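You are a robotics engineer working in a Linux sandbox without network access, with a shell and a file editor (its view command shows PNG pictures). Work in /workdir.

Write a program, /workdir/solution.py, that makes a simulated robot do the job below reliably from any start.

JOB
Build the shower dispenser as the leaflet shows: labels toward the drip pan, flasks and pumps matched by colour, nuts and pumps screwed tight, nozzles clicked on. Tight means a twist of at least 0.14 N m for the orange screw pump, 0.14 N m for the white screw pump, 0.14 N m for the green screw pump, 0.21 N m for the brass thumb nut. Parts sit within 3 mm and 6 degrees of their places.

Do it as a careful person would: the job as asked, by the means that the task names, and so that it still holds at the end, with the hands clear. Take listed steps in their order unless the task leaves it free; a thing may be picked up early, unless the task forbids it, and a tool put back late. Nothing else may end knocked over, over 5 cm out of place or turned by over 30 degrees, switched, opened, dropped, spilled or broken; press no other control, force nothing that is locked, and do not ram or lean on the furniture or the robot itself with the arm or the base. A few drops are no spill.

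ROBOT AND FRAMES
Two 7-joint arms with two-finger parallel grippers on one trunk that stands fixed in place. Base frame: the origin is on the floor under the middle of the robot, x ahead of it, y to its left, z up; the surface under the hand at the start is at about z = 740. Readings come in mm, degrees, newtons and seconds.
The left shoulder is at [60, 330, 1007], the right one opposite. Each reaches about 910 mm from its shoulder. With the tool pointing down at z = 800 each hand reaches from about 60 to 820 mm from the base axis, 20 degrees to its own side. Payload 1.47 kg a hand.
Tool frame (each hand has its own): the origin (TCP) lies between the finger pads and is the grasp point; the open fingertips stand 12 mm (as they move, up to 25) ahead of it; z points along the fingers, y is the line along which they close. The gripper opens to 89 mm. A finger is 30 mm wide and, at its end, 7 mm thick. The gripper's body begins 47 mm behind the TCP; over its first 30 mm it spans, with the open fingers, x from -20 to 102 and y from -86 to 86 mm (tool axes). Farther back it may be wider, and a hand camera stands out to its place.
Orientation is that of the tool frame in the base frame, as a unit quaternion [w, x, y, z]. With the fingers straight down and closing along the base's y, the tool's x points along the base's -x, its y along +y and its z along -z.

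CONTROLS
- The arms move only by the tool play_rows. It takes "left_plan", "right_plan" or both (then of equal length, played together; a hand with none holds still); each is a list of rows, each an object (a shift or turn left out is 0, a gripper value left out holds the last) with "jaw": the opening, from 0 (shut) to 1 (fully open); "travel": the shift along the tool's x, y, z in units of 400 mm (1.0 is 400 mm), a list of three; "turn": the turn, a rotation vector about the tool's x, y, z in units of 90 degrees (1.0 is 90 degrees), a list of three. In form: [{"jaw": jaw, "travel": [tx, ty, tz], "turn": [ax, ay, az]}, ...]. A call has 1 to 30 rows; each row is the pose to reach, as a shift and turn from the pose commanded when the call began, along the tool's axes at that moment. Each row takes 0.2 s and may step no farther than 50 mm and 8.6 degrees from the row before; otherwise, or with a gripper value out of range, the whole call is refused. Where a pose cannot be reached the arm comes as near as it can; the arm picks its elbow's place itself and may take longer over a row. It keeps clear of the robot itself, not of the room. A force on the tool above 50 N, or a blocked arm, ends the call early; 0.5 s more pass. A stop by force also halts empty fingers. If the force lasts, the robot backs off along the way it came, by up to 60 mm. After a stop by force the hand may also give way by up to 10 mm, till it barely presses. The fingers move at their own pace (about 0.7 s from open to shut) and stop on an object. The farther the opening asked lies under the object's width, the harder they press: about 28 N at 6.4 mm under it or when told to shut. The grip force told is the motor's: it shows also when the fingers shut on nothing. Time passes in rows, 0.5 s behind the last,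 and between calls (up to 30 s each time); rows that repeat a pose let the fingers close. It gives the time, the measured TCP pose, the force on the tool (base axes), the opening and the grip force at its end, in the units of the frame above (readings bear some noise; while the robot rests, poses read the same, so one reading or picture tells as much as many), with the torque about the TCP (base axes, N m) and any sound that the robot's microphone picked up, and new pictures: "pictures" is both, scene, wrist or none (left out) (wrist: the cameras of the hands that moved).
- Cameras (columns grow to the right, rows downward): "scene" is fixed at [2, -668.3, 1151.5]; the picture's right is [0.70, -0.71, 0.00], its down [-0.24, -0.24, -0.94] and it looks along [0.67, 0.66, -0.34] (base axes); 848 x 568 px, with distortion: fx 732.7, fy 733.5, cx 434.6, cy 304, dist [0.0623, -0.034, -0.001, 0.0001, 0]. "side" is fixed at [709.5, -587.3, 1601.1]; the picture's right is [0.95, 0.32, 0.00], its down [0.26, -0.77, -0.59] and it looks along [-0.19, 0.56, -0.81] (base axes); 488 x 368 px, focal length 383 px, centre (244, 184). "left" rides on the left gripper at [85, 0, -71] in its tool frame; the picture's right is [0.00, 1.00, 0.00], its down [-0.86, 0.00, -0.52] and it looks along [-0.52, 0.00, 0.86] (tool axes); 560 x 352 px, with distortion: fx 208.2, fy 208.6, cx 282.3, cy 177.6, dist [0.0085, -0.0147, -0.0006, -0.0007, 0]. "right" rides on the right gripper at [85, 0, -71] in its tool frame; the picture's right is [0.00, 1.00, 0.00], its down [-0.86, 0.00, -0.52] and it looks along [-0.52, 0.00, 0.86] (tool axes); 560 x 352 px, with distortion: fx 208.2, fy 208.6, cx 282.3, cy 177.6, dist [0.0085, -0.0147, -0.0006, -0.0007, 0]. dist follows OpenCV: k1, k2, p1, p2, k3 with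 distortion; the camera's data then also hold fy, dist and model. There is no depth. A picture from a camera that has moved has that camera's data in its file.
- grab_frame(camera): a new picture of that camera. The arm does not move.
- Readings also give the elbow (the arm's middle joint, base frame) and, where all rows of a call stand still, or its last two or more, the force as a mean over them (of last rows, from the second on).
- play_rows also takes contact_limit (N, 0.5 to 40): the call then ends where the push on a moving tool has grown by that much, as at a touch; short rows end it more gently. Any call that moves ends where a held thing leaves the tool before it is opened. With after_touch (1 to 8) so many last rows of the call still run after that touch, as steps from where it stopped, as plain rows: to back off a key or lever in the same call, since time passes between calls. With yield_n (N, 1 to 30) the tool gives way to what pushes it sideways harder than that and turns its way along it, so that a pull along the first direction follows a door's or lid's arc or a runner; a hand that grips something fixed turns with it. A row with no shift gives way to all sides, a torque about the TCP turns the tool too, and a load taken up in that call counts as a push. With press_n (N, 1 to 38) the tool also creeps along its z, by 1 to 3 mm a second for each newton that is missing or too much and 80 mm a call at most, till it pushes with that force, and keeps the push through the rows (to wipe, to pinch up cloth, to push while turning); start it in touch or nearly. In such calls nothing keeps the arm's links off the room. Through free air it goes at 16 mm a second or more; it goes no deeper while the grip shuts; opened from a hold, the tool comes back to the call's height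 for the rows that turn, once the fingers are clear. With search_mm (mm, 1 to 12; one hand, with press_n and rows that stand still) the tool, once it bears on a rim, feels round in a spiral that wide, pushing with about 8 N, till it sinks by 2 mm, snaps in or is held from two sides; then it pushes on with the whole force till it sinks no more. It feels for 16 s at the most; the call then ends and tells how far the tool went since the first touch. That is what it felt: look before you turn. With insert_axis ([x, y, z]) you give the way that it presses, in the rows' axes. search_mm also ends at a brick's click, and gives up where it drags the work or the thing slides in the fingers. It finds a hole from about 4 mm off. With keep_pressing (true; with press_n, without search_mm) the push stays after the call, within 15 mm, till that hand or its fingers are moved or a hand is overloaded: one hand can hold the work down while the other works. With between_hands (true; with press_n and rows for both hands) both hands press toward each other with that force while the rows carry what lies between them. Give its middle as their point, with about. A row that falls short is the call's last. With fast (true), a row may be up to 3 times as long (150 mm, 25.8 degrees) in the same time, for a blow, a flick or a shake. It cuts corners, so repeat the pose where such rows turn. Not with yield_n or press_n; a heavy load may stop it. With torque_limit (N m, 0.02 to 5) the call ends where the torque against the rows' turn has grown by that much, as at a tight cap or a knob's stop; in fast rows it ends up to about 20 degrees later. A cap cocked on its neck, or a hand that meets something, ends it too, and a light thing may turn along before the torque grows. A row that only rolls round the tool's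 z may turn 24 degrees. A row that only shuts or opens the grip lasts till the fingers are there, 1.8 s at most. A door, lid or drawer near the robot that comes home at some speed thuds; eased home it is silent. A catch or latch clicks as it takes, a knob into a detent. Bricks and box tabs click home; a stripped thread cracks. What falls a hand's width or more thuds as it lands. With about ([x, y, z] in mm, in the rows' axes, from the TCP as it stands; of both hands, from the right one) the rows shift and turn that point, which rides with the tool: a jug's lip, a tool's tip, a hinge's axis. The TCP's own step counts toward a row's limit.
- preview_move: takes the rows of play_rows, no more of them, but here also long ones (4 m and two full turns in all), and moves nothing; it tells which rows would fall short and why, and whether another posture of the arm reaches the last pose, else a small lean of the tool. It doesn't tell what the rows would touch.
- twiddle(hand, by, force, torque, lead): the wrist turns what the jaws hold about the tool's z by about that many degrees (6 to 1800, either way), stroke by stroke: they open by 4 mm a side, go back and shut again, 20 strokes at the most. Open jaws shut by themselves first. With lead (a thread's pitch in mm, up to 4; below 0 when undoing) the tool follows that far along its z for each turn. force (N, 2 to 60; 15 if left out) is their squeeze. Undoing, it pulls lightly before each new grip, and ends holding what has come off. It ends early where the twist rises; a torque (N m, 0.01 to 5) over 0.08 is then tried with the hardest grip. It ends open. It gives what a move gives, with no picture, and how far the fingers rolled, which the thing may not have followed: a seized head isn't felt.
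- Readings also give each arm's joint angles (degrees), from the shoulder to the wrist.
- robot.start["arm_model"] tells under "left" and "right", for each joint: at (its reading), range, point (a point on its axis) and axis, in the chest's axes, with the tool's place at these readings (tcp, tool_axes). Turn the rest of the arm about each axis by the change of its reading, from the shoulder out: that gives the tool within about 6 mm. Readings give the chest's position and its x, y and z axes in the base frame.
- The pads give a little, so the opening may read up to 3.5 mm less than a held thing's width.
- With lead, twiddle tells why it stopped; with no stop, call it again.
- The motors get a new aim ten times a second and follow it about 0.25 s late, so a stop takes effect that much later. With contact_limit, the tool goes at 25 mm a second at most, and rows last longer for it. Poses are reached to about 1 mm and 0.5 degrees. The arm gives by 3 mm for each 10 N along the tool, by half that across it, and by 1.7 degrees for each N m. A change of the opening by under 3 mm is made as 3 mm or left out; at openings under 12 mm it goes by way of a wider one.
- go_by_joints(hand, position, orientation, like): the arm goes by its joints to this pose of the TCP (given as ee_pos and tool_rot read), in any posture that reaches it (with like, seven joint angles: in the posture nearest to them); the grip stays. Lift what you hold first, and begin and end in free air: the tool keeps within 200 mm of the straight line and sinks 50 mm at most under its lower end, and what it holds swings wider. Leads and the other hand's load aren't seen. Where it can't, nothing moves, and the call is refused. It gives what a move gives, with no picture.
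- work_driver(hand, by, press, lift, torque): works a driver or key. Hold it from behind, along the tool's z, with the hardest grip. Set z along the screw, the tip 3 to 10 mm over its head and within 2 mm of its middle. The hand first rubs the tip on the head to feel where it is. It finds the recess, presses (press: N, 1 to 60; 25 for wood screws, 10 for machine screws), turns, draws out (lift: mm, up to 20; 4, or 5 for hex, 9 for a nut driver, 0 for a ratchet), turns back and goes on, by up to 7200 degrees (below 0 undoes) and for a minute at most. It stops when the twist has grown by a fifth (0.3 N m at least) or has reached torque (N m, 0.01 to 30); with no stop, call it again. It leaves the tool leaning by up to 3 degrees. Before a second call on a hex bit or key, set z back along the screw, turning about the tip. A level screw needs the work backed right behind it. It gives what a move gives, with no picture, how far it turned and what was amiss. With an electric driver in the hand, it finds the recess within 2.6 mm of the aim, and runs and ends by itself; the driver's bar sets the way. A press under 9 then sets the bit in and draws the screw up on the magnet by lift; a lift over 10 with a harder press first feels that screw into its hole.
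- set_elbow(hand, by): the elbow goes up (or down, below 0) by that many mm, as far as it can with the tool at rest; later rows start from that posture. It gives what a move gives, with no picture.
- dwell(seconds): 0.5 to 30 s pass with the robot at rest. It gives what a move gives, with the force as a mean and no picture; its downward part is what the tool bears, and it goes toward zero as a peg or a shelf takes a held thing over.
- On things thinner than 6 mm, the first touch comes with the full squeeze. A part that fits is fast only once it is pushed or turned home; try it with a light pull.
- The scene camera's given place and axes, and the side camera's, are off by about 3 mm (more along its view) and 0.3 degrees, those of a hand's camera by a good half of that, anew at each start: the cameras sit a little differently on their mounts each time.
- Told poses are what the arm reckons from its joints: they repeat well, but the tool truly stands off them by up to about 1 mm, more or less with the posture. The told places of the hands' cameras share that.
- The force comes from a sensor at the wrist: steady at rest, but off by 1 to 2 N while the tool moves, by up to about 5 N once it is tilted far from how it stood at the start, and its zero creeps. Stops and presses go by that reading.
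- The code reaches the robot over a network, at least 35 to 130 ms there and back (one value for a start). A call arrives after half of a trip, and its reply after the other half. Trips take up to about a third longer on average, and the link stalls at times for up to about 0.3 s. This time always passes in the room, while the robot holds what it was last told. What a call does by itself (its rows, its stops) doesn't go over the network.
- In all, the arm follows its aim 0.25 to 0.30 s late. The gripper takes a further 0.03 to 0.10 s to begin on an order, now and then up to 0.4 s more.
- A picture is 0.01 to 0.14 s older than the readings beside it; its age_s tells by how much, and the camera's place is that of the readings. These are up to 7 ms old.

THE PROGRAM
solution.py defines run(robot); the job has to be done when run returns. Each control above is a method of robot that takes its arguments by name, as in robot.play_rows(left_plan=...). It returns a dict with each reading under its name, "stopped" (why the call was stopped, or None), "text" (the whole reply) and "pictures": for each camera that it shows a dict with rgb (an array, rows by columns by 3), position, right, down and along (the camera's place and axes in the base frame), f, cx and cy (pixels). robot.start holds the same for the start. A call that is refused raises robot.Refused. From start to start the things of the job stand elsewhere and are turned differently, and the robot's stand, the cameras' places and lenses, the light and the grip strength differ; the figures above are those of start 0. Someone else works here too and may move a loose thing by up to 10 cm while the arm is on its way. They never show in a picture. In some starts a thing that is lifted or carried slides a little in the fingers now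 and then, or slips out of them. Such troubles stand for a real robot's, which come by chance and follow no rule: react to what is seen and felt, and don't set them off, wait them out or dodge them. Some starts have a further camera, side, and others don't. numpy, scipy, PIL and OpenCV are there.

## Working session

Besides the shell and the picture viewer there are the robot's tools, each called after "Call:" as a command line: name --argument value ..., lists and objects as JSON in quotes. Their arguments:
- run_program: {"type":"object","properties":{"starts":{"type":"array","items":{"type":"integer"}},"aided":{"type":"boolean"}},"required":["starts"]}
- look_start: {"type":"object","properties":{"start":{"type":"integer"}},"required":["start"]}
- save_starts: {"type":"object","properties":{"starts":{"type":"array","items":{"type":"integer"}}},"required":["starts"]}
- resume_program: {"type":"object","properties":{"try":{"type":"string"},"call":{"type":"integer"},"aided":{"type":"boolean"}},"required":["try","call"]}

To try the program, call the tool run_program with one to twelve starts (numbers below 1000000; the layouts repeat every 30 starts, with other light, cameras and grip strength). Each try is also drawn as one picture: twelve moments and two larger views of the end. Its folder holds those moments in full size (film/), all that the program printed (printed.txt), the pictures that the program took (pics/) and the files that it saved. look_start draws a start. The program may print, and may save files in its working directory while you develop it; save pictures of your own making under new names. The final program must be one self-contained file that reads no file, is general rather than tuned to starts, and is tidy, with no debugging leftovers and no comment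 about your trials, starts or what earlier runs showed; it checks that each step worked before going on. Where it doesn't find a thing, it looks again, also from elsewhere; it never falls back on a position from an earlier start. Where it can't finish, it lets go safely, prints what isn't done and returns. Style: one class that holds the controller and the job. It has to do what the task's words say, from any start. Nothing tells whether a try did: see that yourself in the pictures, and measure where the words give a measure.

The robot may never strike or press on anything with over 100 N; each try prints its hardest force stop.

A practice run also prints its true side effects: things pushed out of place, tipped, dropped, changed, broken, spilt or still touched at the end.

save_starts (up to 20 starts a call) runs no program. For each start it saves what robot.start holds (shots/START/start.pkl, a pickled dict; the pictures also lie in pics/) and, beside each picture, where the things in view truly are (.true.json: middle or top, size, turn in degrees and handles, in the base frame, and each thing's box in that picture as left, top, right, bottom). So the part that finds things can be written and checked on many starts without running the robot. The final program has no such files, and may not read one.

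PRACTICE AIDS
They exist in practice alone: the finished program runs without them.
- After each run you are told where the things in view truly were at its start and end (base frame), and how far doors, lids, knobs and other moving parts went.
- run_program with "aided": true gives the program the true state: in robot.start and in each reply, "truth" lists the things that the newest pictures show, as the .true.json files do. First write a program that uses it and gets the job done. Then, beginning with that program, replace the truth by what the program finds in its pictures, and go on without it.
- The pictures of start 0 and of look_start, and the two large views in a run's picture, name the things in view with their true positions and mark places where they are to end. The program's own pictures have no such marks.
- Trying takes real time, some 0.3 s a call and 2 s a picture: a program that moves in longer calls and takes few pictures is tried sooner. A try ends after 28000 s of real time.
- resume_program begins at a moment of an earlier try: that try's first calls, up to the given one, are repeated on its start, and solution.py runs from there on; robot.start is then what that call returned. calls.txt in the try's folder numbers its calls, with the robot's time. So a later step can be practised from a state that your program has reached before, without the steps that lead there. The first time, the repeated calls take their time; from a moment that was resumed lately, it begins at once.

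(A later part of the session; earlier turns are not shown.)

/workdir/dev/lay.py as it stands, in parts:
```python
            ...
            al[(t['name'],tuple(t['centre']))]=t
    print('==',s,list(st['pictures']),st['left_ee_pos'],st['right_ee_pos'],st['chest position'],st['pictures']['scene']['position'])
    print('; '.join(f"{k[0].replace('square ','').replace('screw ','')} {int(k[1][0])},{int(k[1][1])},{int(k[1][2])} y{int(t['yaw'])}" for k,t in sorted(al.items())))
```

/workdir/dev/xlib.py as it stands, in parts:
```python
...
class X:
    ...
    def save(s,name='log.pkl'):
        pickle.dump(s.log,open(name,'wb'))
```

View /workdir/v/a.png

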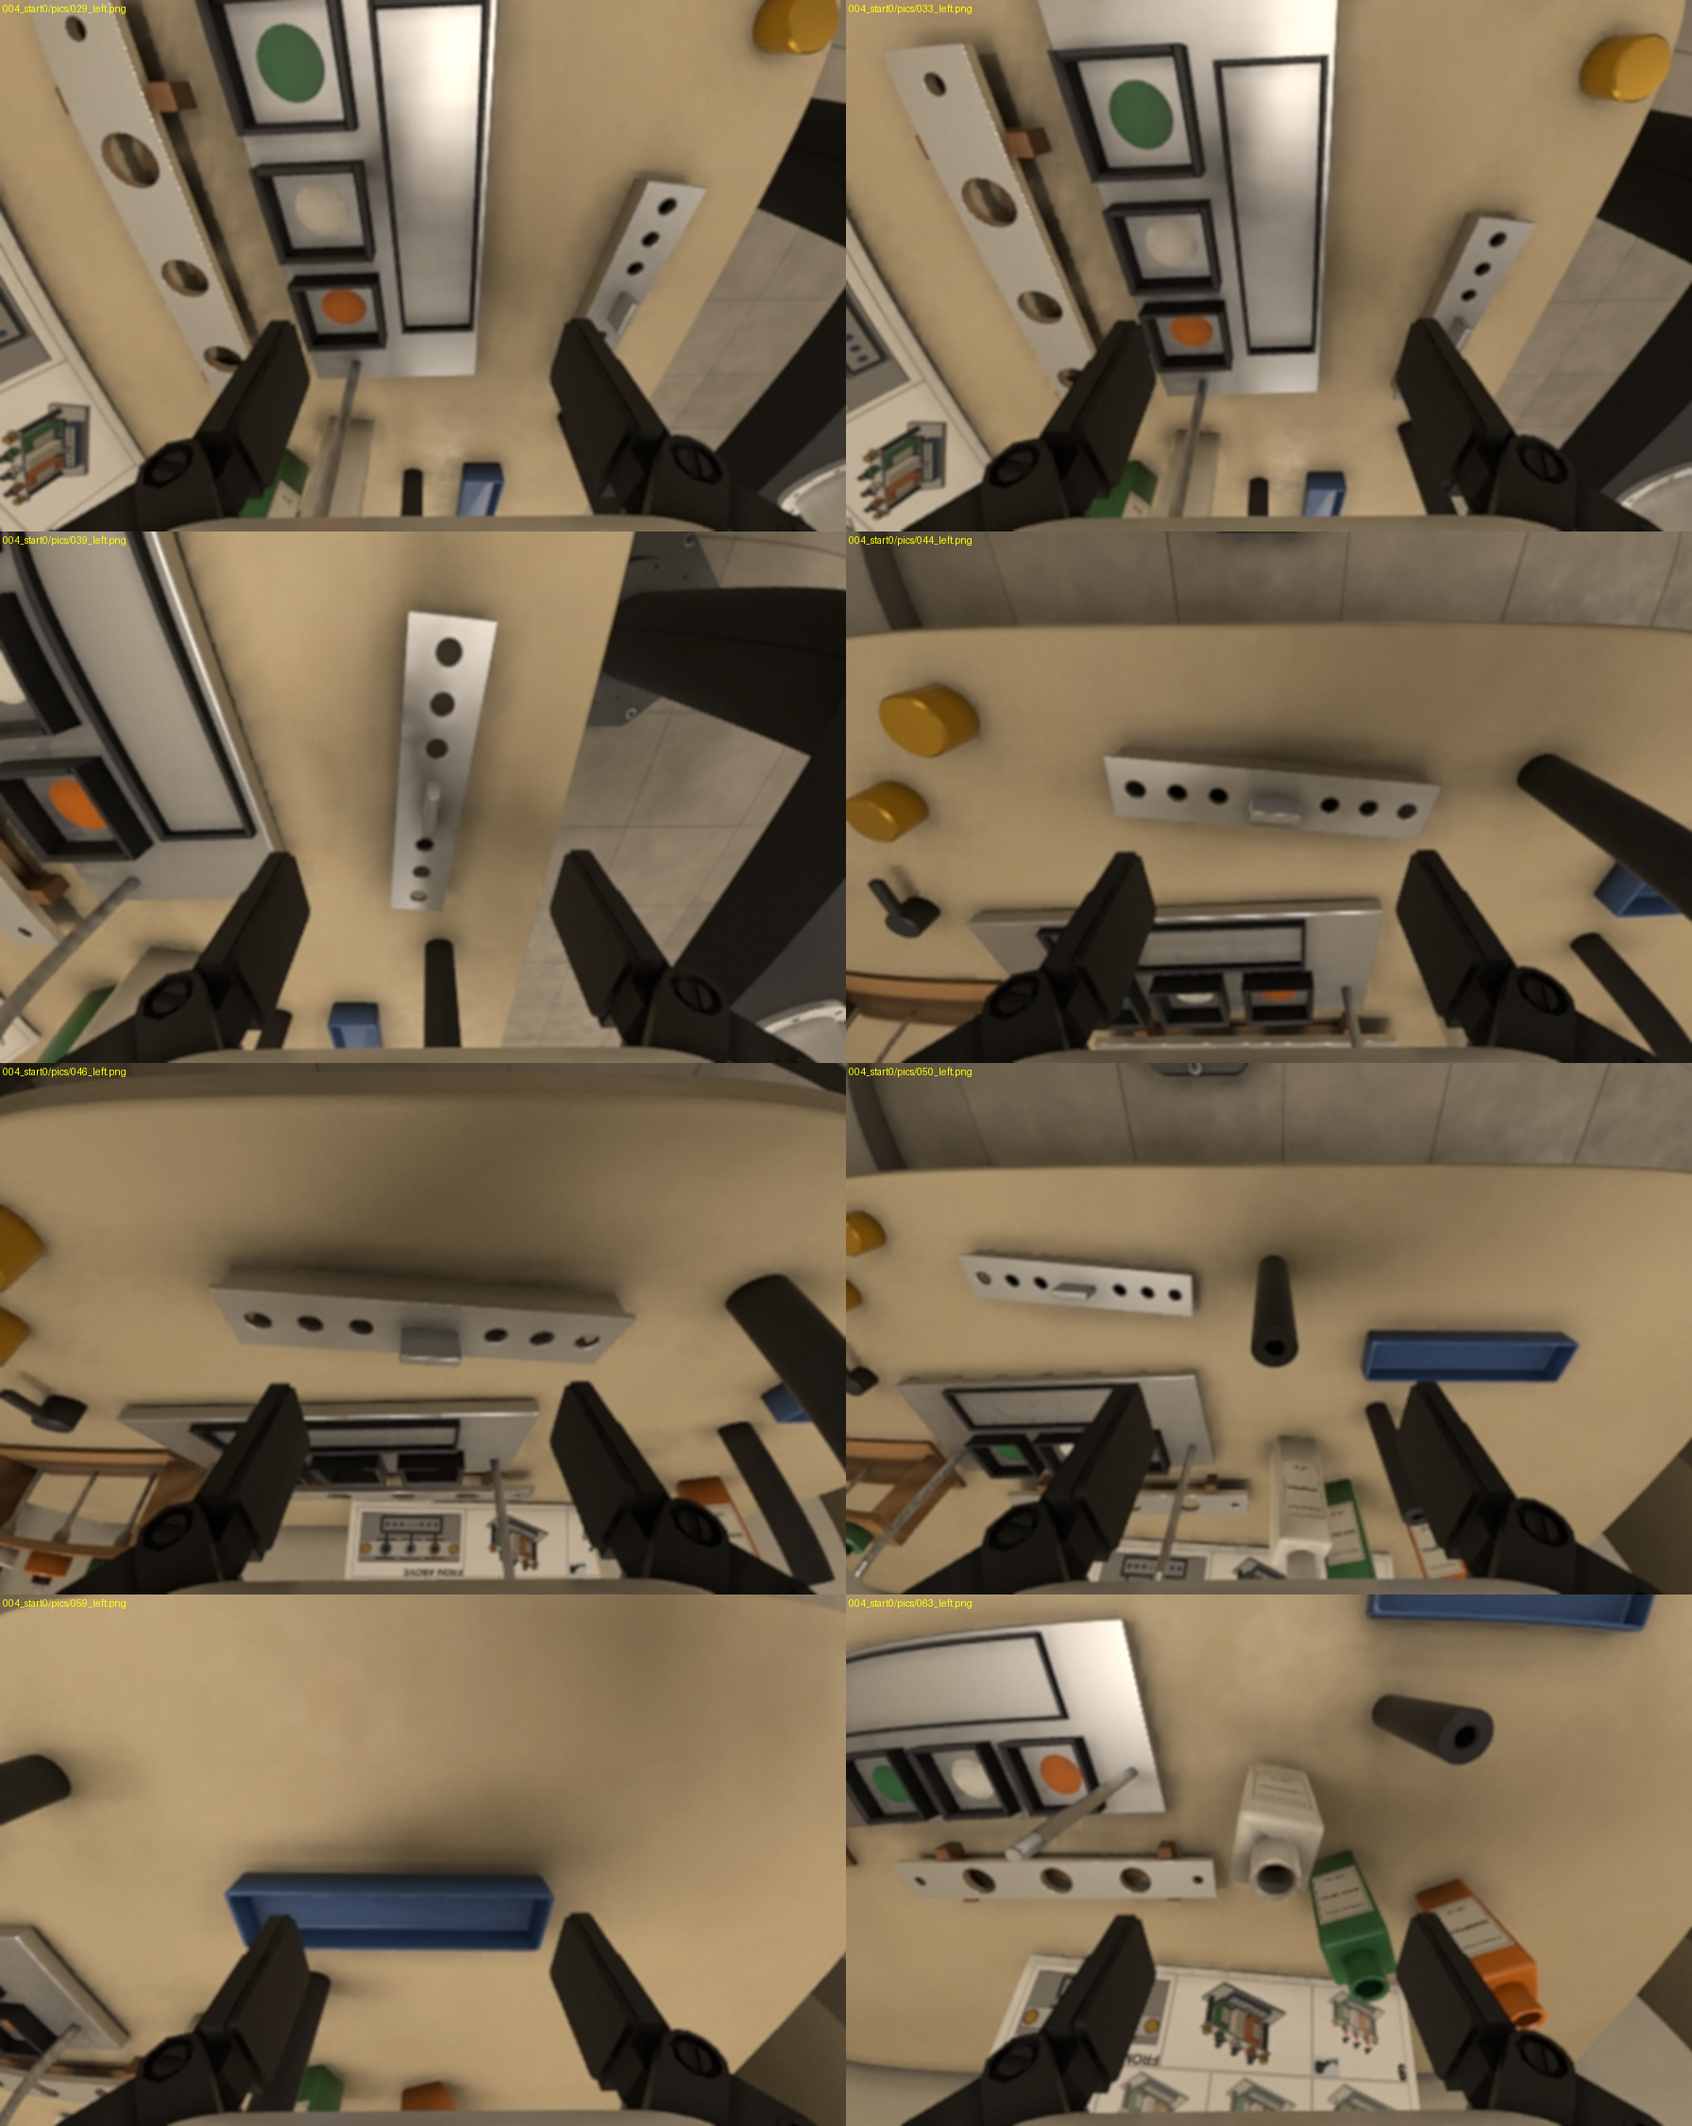

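View /workdir/v/b.png

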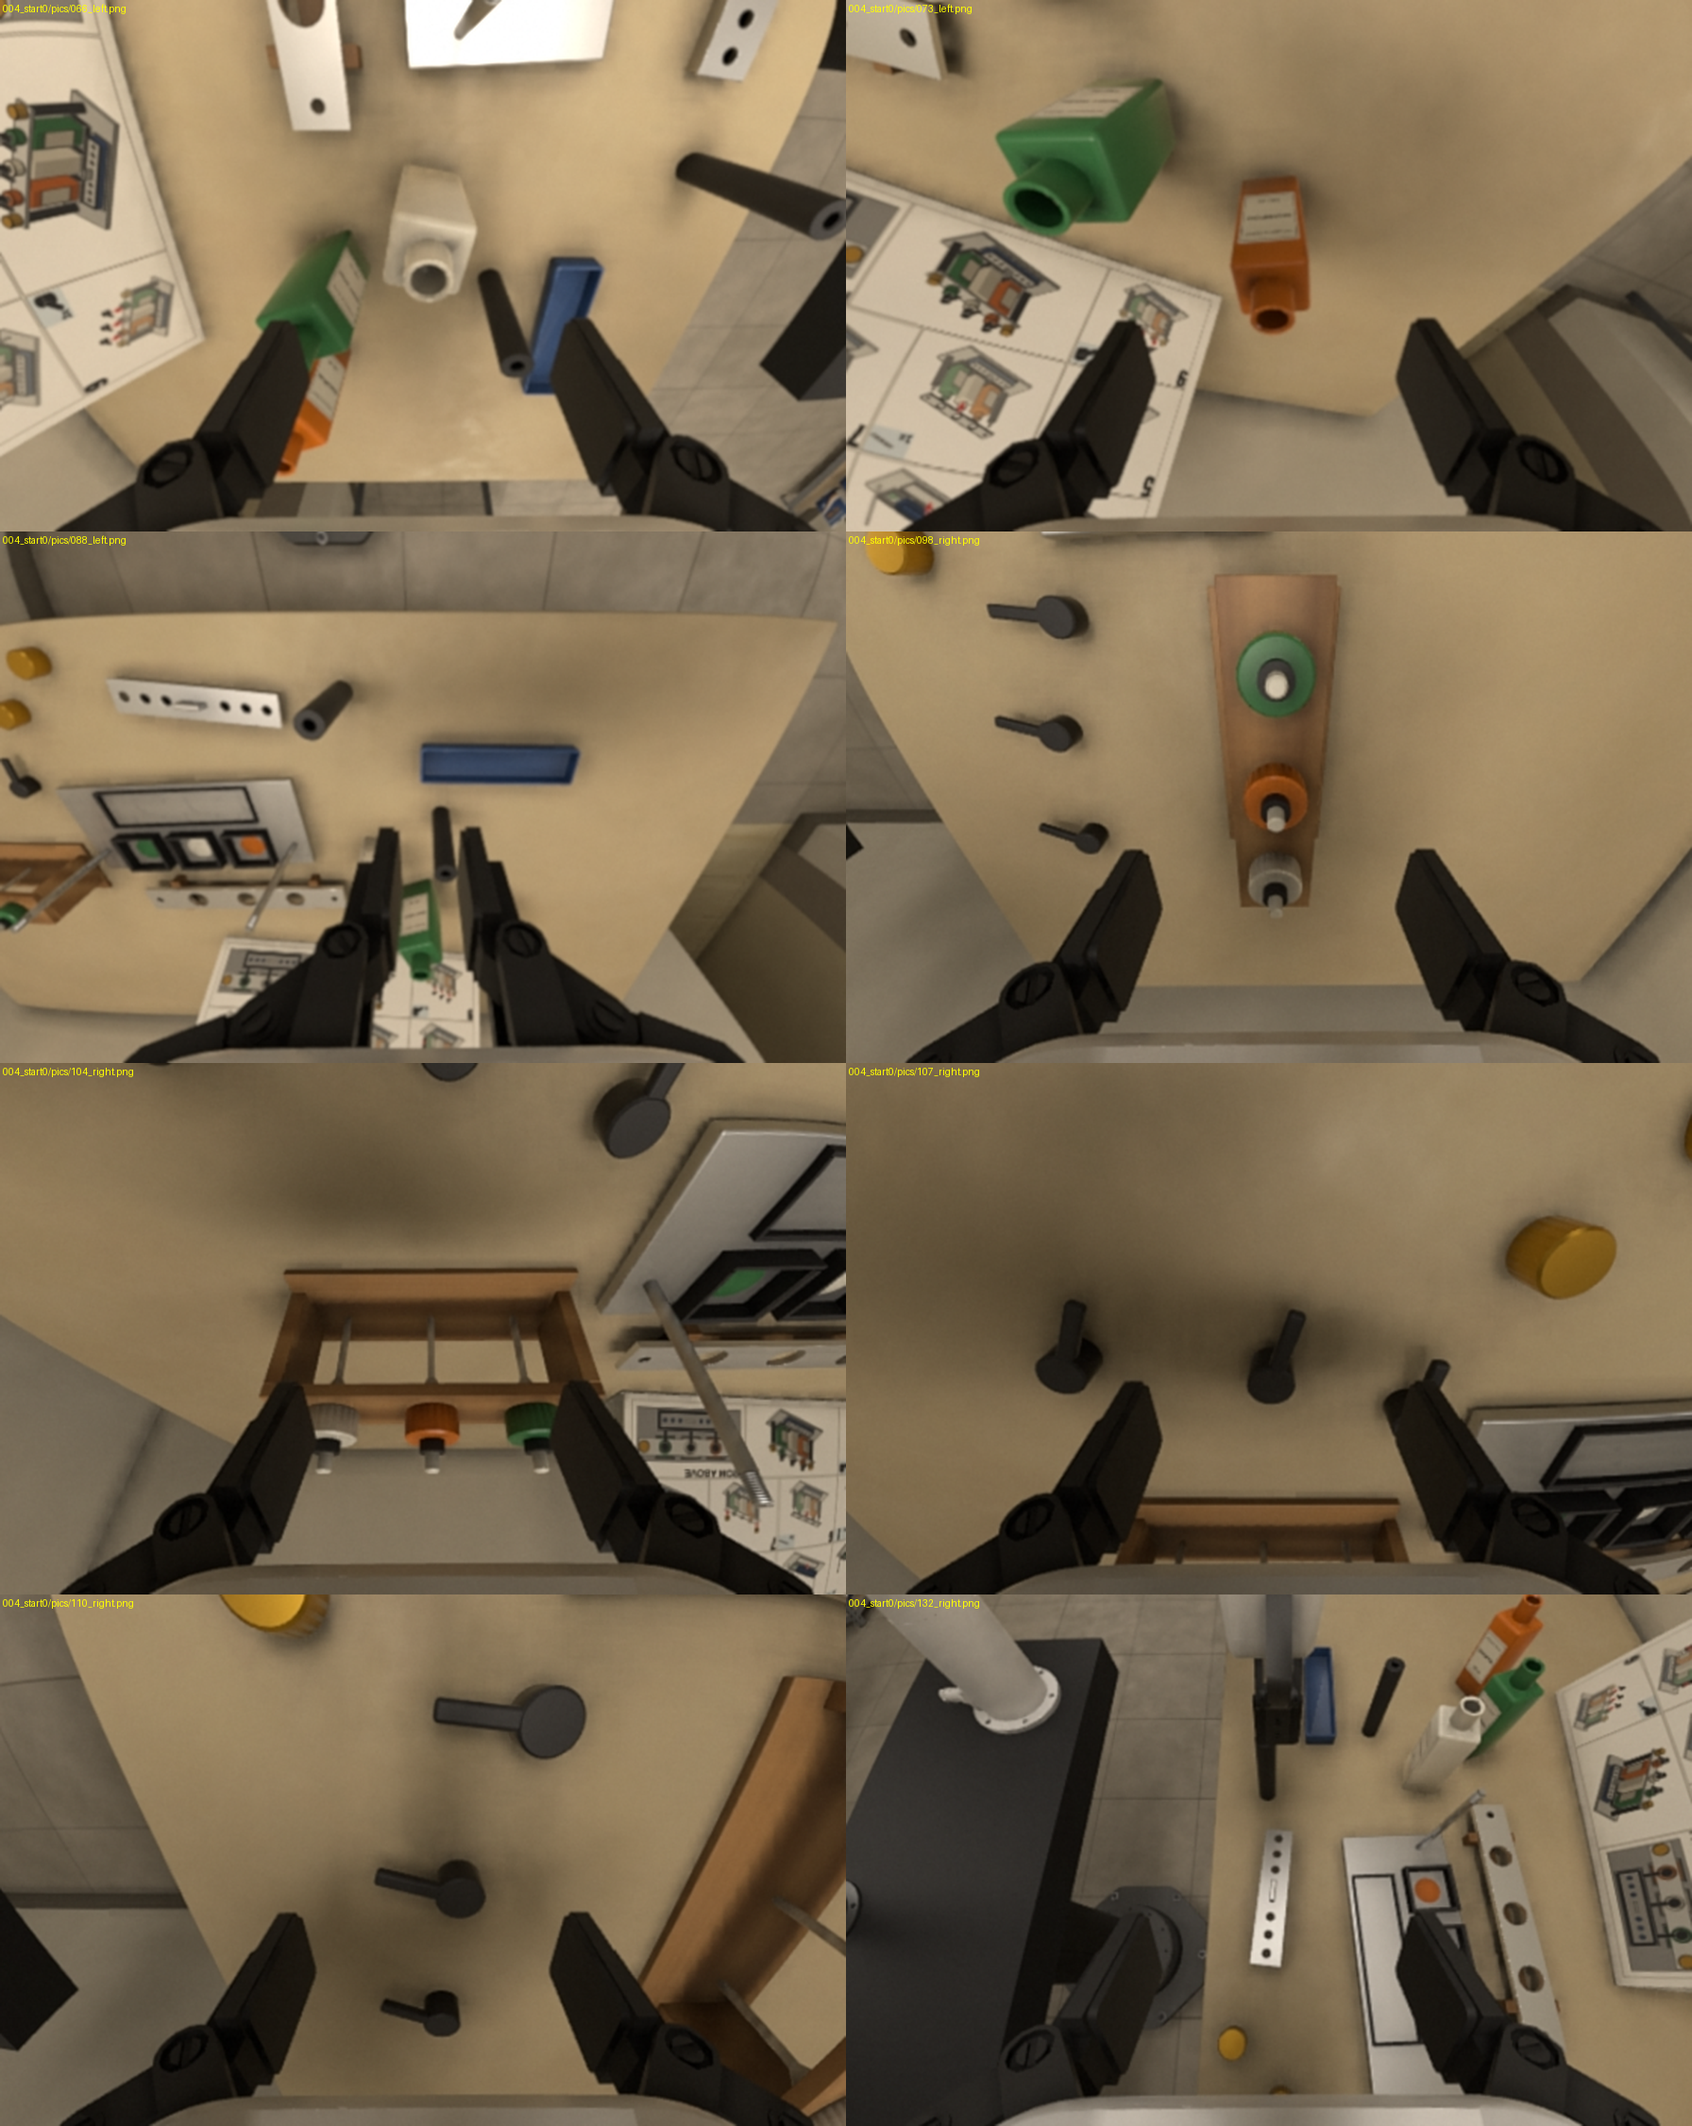

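```bash
cd /workdir; cat > dev/io_.py <<'E'
import json,glob,os,numpy as np,cv2
from PIL import Image
def pic(path):
    path=path.replace('.png','')
    d=json.load(open(path+'.json'))
    for k in ('position','right','down','along','dist'):
        if k in d: d[k]=np.array(d[k],float)
    d['rgb']=np.array(Image.open(path+'.png').convert('RGB')); d['name']=os.path.basename(path)
    return d
def proj(d,P):
    q=(np.asarray(P,float)-d['position'])@np.array([d['right'],d['down'],d['along']]).T
    x=q[...,0]/q[...,2];y=q[...,1]/q[...,2]
    k1,k2,p1,p2,k3=d.get('dist',np.zeros(5)); r=x*x+y*y; s=1+k1*r+k2*r*r
    return np.stack([d['f']*(x*s+2*p1*x*y+p2*(r+2*x*x))+d['cx'],d.get('fy',d['f'])*(y*s+p1*(r+2*y*y)+2*p2*x*y)+d['cy']],-1)
def ortho(d,o,yaw,xr,yr,z,s=4,side=False):
    xs=np.arange(xr[1],xr[0],-1/s);ys=np.arange(yr[1],yr[0],-1/s)
    X,Y=np.meshgrid(xs,ys,indexing='ij');c,n=np.cos(np.radians(yaw)),np.sin(np.radians(yaw))
    Z=X*0+z
    if side: X,Z=Z,X+740
    P=np.stack([o[0]+c*X-n*Y,o[1]+n*X+c*Y,Z],-1);u=proj(d,P).astype('f4')
    im=cv2.remap(d['rgb'],u[...,0],u[...,1],cv2.INTER_CUBIC)
    for x in range(int(np.ceil(xr[0]/10))*10,xr[1],10):
        r=int((xr[1]-x)*s); im[r,::4]=(255,0,255); cv2.putText(im,str(x),(0,r),0,.4,(255,255,0))
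    for y in range(int(np.ceil(yr[0]/10))*10,yr[1],10):
        r=min(int((yr[1]-y)*s),im.shape[1]-1); im[::4,r]=(255,0,255); cv2.putText(im,str(y),(r,10),0,.35,(255,255,0))
    return im
def stack(ims,out):
    w=max(i.shape[1] for i in ims)
    Image.fromarray(np.vstack([np.pad(i,((0,2),(0,w-i.shape[1]),(0,0))) for i in ims])).save(out)
E
cat > dev/q.py <<'E'
from io_ import *
P='runs/004_start0/pics/'
a=ortho(pic(P+'021_left'),(600,-40),2,(-69,69),(-149,149),750)
b=ortho(pic(P+'078_left'),(715,0),0,(-29,29),(-149,149),762)
c=ortho(pic(P+'044_left'),(446,26),-6,(-29,29),(-149,149),756)
d=ortho(pic(P+'104_right'),(670,-300),0,(-9,129),(-149,149),0,side=True)
stack([a,b,c,d],'v/a.png')
E
python3 dev/q.py
```

```text
(no output)
```

View /workdir/v/a.png

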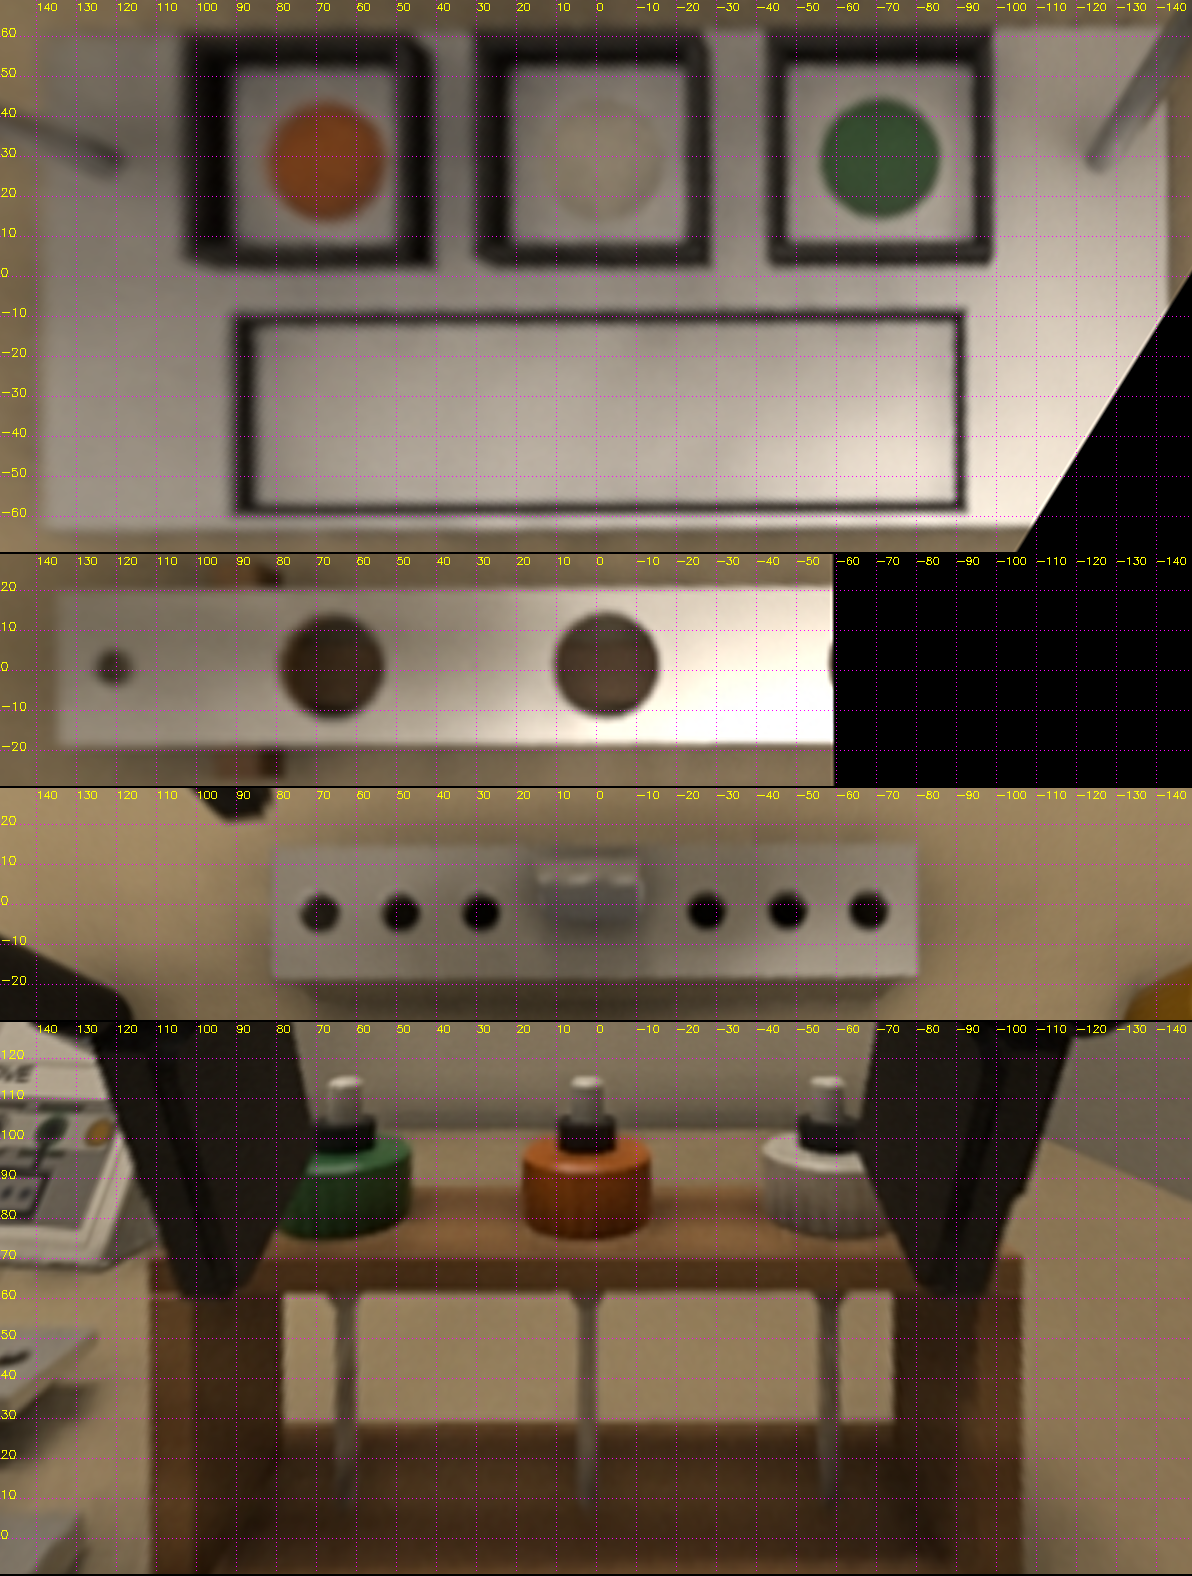

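```bash
cd /workdir; cat > dev/q.py <<'E'
from io_ import *
import pickle
for s in range(0,30,3):
    st=pickle.load(open(f'shots/{s}/start.pkl','rb'))
    for h in ('left','right'):
        p=st['pictures'][h]; A=np.array(st['arm_model'][h]['tool_axes']); C=np.array(st['chest axes'])
        R=(A@C).T
        print(s,h,np.round(R.T@(p['position']-st[h+'_ee_pos']),1),np.round(R.T@p['along'],4),p['f'],p['cx'],p['cy'],p['dist'][:2],p['rgb'].shape) if h=='left' or s<4 else 0
P='runs/004_start0/pics/'
for n,pts in [('059_left',{'table':(280,60),'shadow':(280,235),'pan':(250,265),'finger':(175,290),'sleeve':(15,120)}),
 ('063_left',{'table':(450,150),'whitefl':(280,165),'whitelab':(285,125),'mouth':(285,190),'green':(335,225),'orange':(390,192),'plate':(160,40),'frame':(134,50),'yoke':(110,190),'dot':(143,120),'gdot':(32,127)}),
 ('098_right',{'table':(420,100),'wood':(285,50),'green':(268,95),'orange':(272,178),'white':(273,232),'brass':(35,12),'noz':(142,56),'stem':(285,103)}),
 ('044_left',{'table':(280,100),'brass':(50,130),'brassside':(70,120),'grid':(205,178),'hole':(220,172),'floor':(280,30),'fin':(285,186)})]:
    im=pic(P+n)['rgb'].astype(float); c={k:im[y-1:y+2,x-1:x+2].mean((0,1)) for k,(x,y) in pts.items()}
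    print(n,c['table'].round(),{k:tuple(np.round(v/c['table'],2).tolist()) for k,v in c.items()})
E
python3 dev/q.py
```

```text
0 left [ 84.9   0.1 -71.5] [-0.5176 -0.      0.8556] 208.2 282.3 177.6 [ 0.0085 -0.0147] (352, 560, 3)
0 right [ 85.    0.2 -70.8] [-5.176e-01 -1.000e-04  8.556e-01] 208.2 282.3 177.6 [ 0.0085 -0.0147] (352, 560, 3)
3 left [ 84.7  -0.1 -71.3] [-5.176e-01  1.000e-04  8.556e-01] 208.2 282.3 177.6 [ 0.0085 -0.0147] (352, 560, 3)
3 right [ 85.3  -0.  -70.6] [-5.176e-01  3.000e-04  8.556e-01] 208.2 282.3 177.6 [ 0.0085 -0.0147] (352, 560, 3)
6 left [ 84.6  -0.4 -71.8] [-0.5174 -0.002   0.8557] 208.2 282.3 177.6 [ 0.0085 -0.0147] (352, 560, 3)
9 left [ 85.   -0.4 -71.7] [-5.177e-01  4.000e-04  8.555e-01] 208.2 282.3 177.6 [ 0.0085 -0.0147] (352, 560, 3)
12 left [ 85.1  -0.3 -71.3] [-0.5175 -0.001   0.8557] 208.2 282.3 177.6 [ 0.0085 -0.0147] (352, 560, 3)
15 left [ 84.8   0.4 -71.3] [-0.5175 -0.0009  0.8558] 208.2 282.3 177.6 [ 0.0085 -0.0147] (352, 560, 3)
18 left [ 84.7   0.1 -71.4] [-5.179e-01  7.000e-04  8.555e-01] 208.2 282.3 177.6 [ 0.0085 -0.0147] (352, 560, 3)
21 left [ 85.1   0.4 -71.5] [-5.164e-01 -2.000e-04  8.564e-01] 208.2 282.3 177.6 [ 0.0085 -0.0147] (352, 560, 3)
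24 left [ 84.7   0.4 -71.3] [-5.166e-01  3.000e-04  8.563e-01] 208.2 282.3 177.6 [ 0.0085 -0.0147] (352, 560, 3)
27 left [ 85.3  -0.1 -71.4] [-0.5169 -0.0018  0.856 ] 208.2 282.3 177.6 [ 0.0085 -0.0147] (352, 560, 3)
059_left [161. 137. 102.] {'table': (1.0, 1.0, 1.0), 'shadow': (0.65, 0.73, 0.95), 'pan': (1.02, 1.01, 0.99), 'finger': (0.23, 0.23, 0.23), 'sleeve': (0.22, 0.22, 0.23)}
063_left [140. 118.  86.] {'table': (1.0, 1.0, 1.0), 'whitefl': (0.87, 0.93, 1.03), 'whitelab': (1.05, 1.1, 1.19), 'mouth': (0.27, 0.28, 0.29), 'green': (0.31, 0.6, 0.45), 'orange': (0.57, 0.52, 0.49), 'plate': (1.74, 1.95, 2.46), 'frame': (0.32, 0.34, 0.4), 'yoke': (1.14, 1.23, 1.42), 'dot': (1.18, 0.74, 0.41), 'gdot': (0.36, 0.75, 0.57)}
098_right [163. 139. 102.] {'table': (1.0, 1.0, 1.0), 'wood': (0.93, 0.83, 0.79), 'green': (0.51, 0.78, 0.76), 'orange': (0.74, 0.46, 0.2), 'white': (0.63, 0.66, 0.74), 'brass': (1.13, 0.98, 0.46), 'noz': (0.4, 0.44, 0.55), 'stem': (1.26, 1.39, 1.66)}
044_left [136. 114.  84.] {'table': (1.0, 1.0, 1.0), 'brass': (1.02, 0.85, 0.29), 'brassside': (0.76, 0.58, 0.1), 'grid': (0.97, 1.05, 1.22), 'hole': (0.01, 0.01, 0.0), 'floor': (0.78, 0.81, 0.9), 'fin': (0.82, 0.9, 1.08)}
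```

```bash
cd /workdir; cat > dev/q.py <<'E'
from io_ import *
import pickle
from scipy.spatial.transform import Rotation as Rot
L=pickle.load(open('runs/004_start0/log.pkl','rb'))
M=np.array([[0,1,0],[-.8556,0,-.5176],[-.5176,0,.8556]]).T
out={'left':[],'right':[]}
for i,(n,k,r) in enumerate(L):
    if n=='grab_frame' and k['camera']!='scene':
        h=k['camera'];p=r['pictures'][h];q=L[i-1][2]
        R=np.array([p['right'],p['down'],p['along']]).T@M.T
        a=q[h+'_tool_rot'];Rq=Rot.from_quat([*a[1:],a[0]]).as_matrix()
        out[h].append([*(R.T@(p['position']-q[h+'_ee_pos'])),*Rot.from_matrix(Rq.T@R).as_rotvec(degrees=True)])
for h in out: a=np.array(out[h]);print(h,a.mean(0).round(2),a.std(0).round(2)); print(a[:8].round(2))
A=[]
for s in range(30):
    st=pickle.load(open(f'shots/{s}/start.pkl','rb'))
    for h in ('left','right'):
        p=st['pictures'][h];R=np.array([p['right'],p['down'],p['along']]).T@M.T
        A.append(R.T@(p['position']-st[h+'_ee_pos']))
A=np.array(A);print(A[::2].mean(0),A[::2].std(0),A[1::2].mean(0),A[1::2].std(0))
E
python3 dev/q.py
```

```text
left [ 8.489e+01 -3.500e-01 -7.140e+01  3.000e-02  0.000e+00  4.000e-02] [0.35 0.24 0.16 0.05 0.06 0.06]
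[[ 8.495e+01 -1.400e-01 -7.114e+01  0.000e+00  1.000e-01  1.000e-02]
 [ 8.499e+01 -6.800e-01 -7.128e+01  6.000e-02  6.000e-02  1.500e-01]
 [ 8.547e+01 -5.100e-01 -7.142e+01  6.000e-02  9.000e-02  1.300e-01]
 [ 8.552e+01 -5.000e-02 -7.147e+01 -0.000e+00  9.000e-02  1.000e-01]
 [ 8.539e+01 -5.100e-01 -7.109e+01  4.000e-02 -9.000e-02 -1.000e-02]
 [ 8.489e+01 -3.500e-01 -7.108e+01  6.000e-02 -9.000e-02  1.000e-01]
 [ 8.489e+01 -7.100e-01 -7.177e+01  1.200e-01  8.000e-02  4.000e-02]
 [ 8.514e+01 -7.500e-01 -7.143e+01  6.000e-02  3.000e-02  5.000e-02]]
right [ 8.52e+01 -1.20e-01 -7.06e+01 -2.00e-02  3.00e-02  3.00e-02] [0.15 0.19 0.16 0.03 0.06 0.05]
[[ 8.544e+01 -3.100e-01 -7.066e+01  2.000e-02 -9.000e-02  6.000e-02]
 [ 8.541e+01 -3.400e-01 -7.057e+01  5.000e-02 -0.000e+00  0.000e+00]
 [ 8.497e+01 -1.000e-02 -7.045e+01 -3.000e-02  1.100e-01  3.000e-02]
 [ 8.530e+01  2.300e-01 -7.065e+01  1.000e-02  4.000e-02  4.000e-02]
 [ 8.509e+01  2.000e-01 -7.057e+01 -2.000e-02 -7.000e-02  1.000e-02]
 [ 8.525e+01 -2.700e-01 -7.077e+01 -6.000e-02  4.000e-02  3.000e-02]
 [ 8.531e+01 -1.600e-01 -7.063e+01 -4.000e-02  9.000e-02  2.000e-02]
 [ 8.532e+01 -3.600e-01 -7.022e+01 -5.000e-02  1.000e-01 -8.000e-02]]
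[ 8.50088715e+01 -1.75166667e-03 -7.14427594e+01] [0.33038138 0.3415098  0.17064963] [ 8.52001440e+01  5.16840000e-02 -7.06195717e+01] [0.24712894 0.32811518 0.16472172]
```

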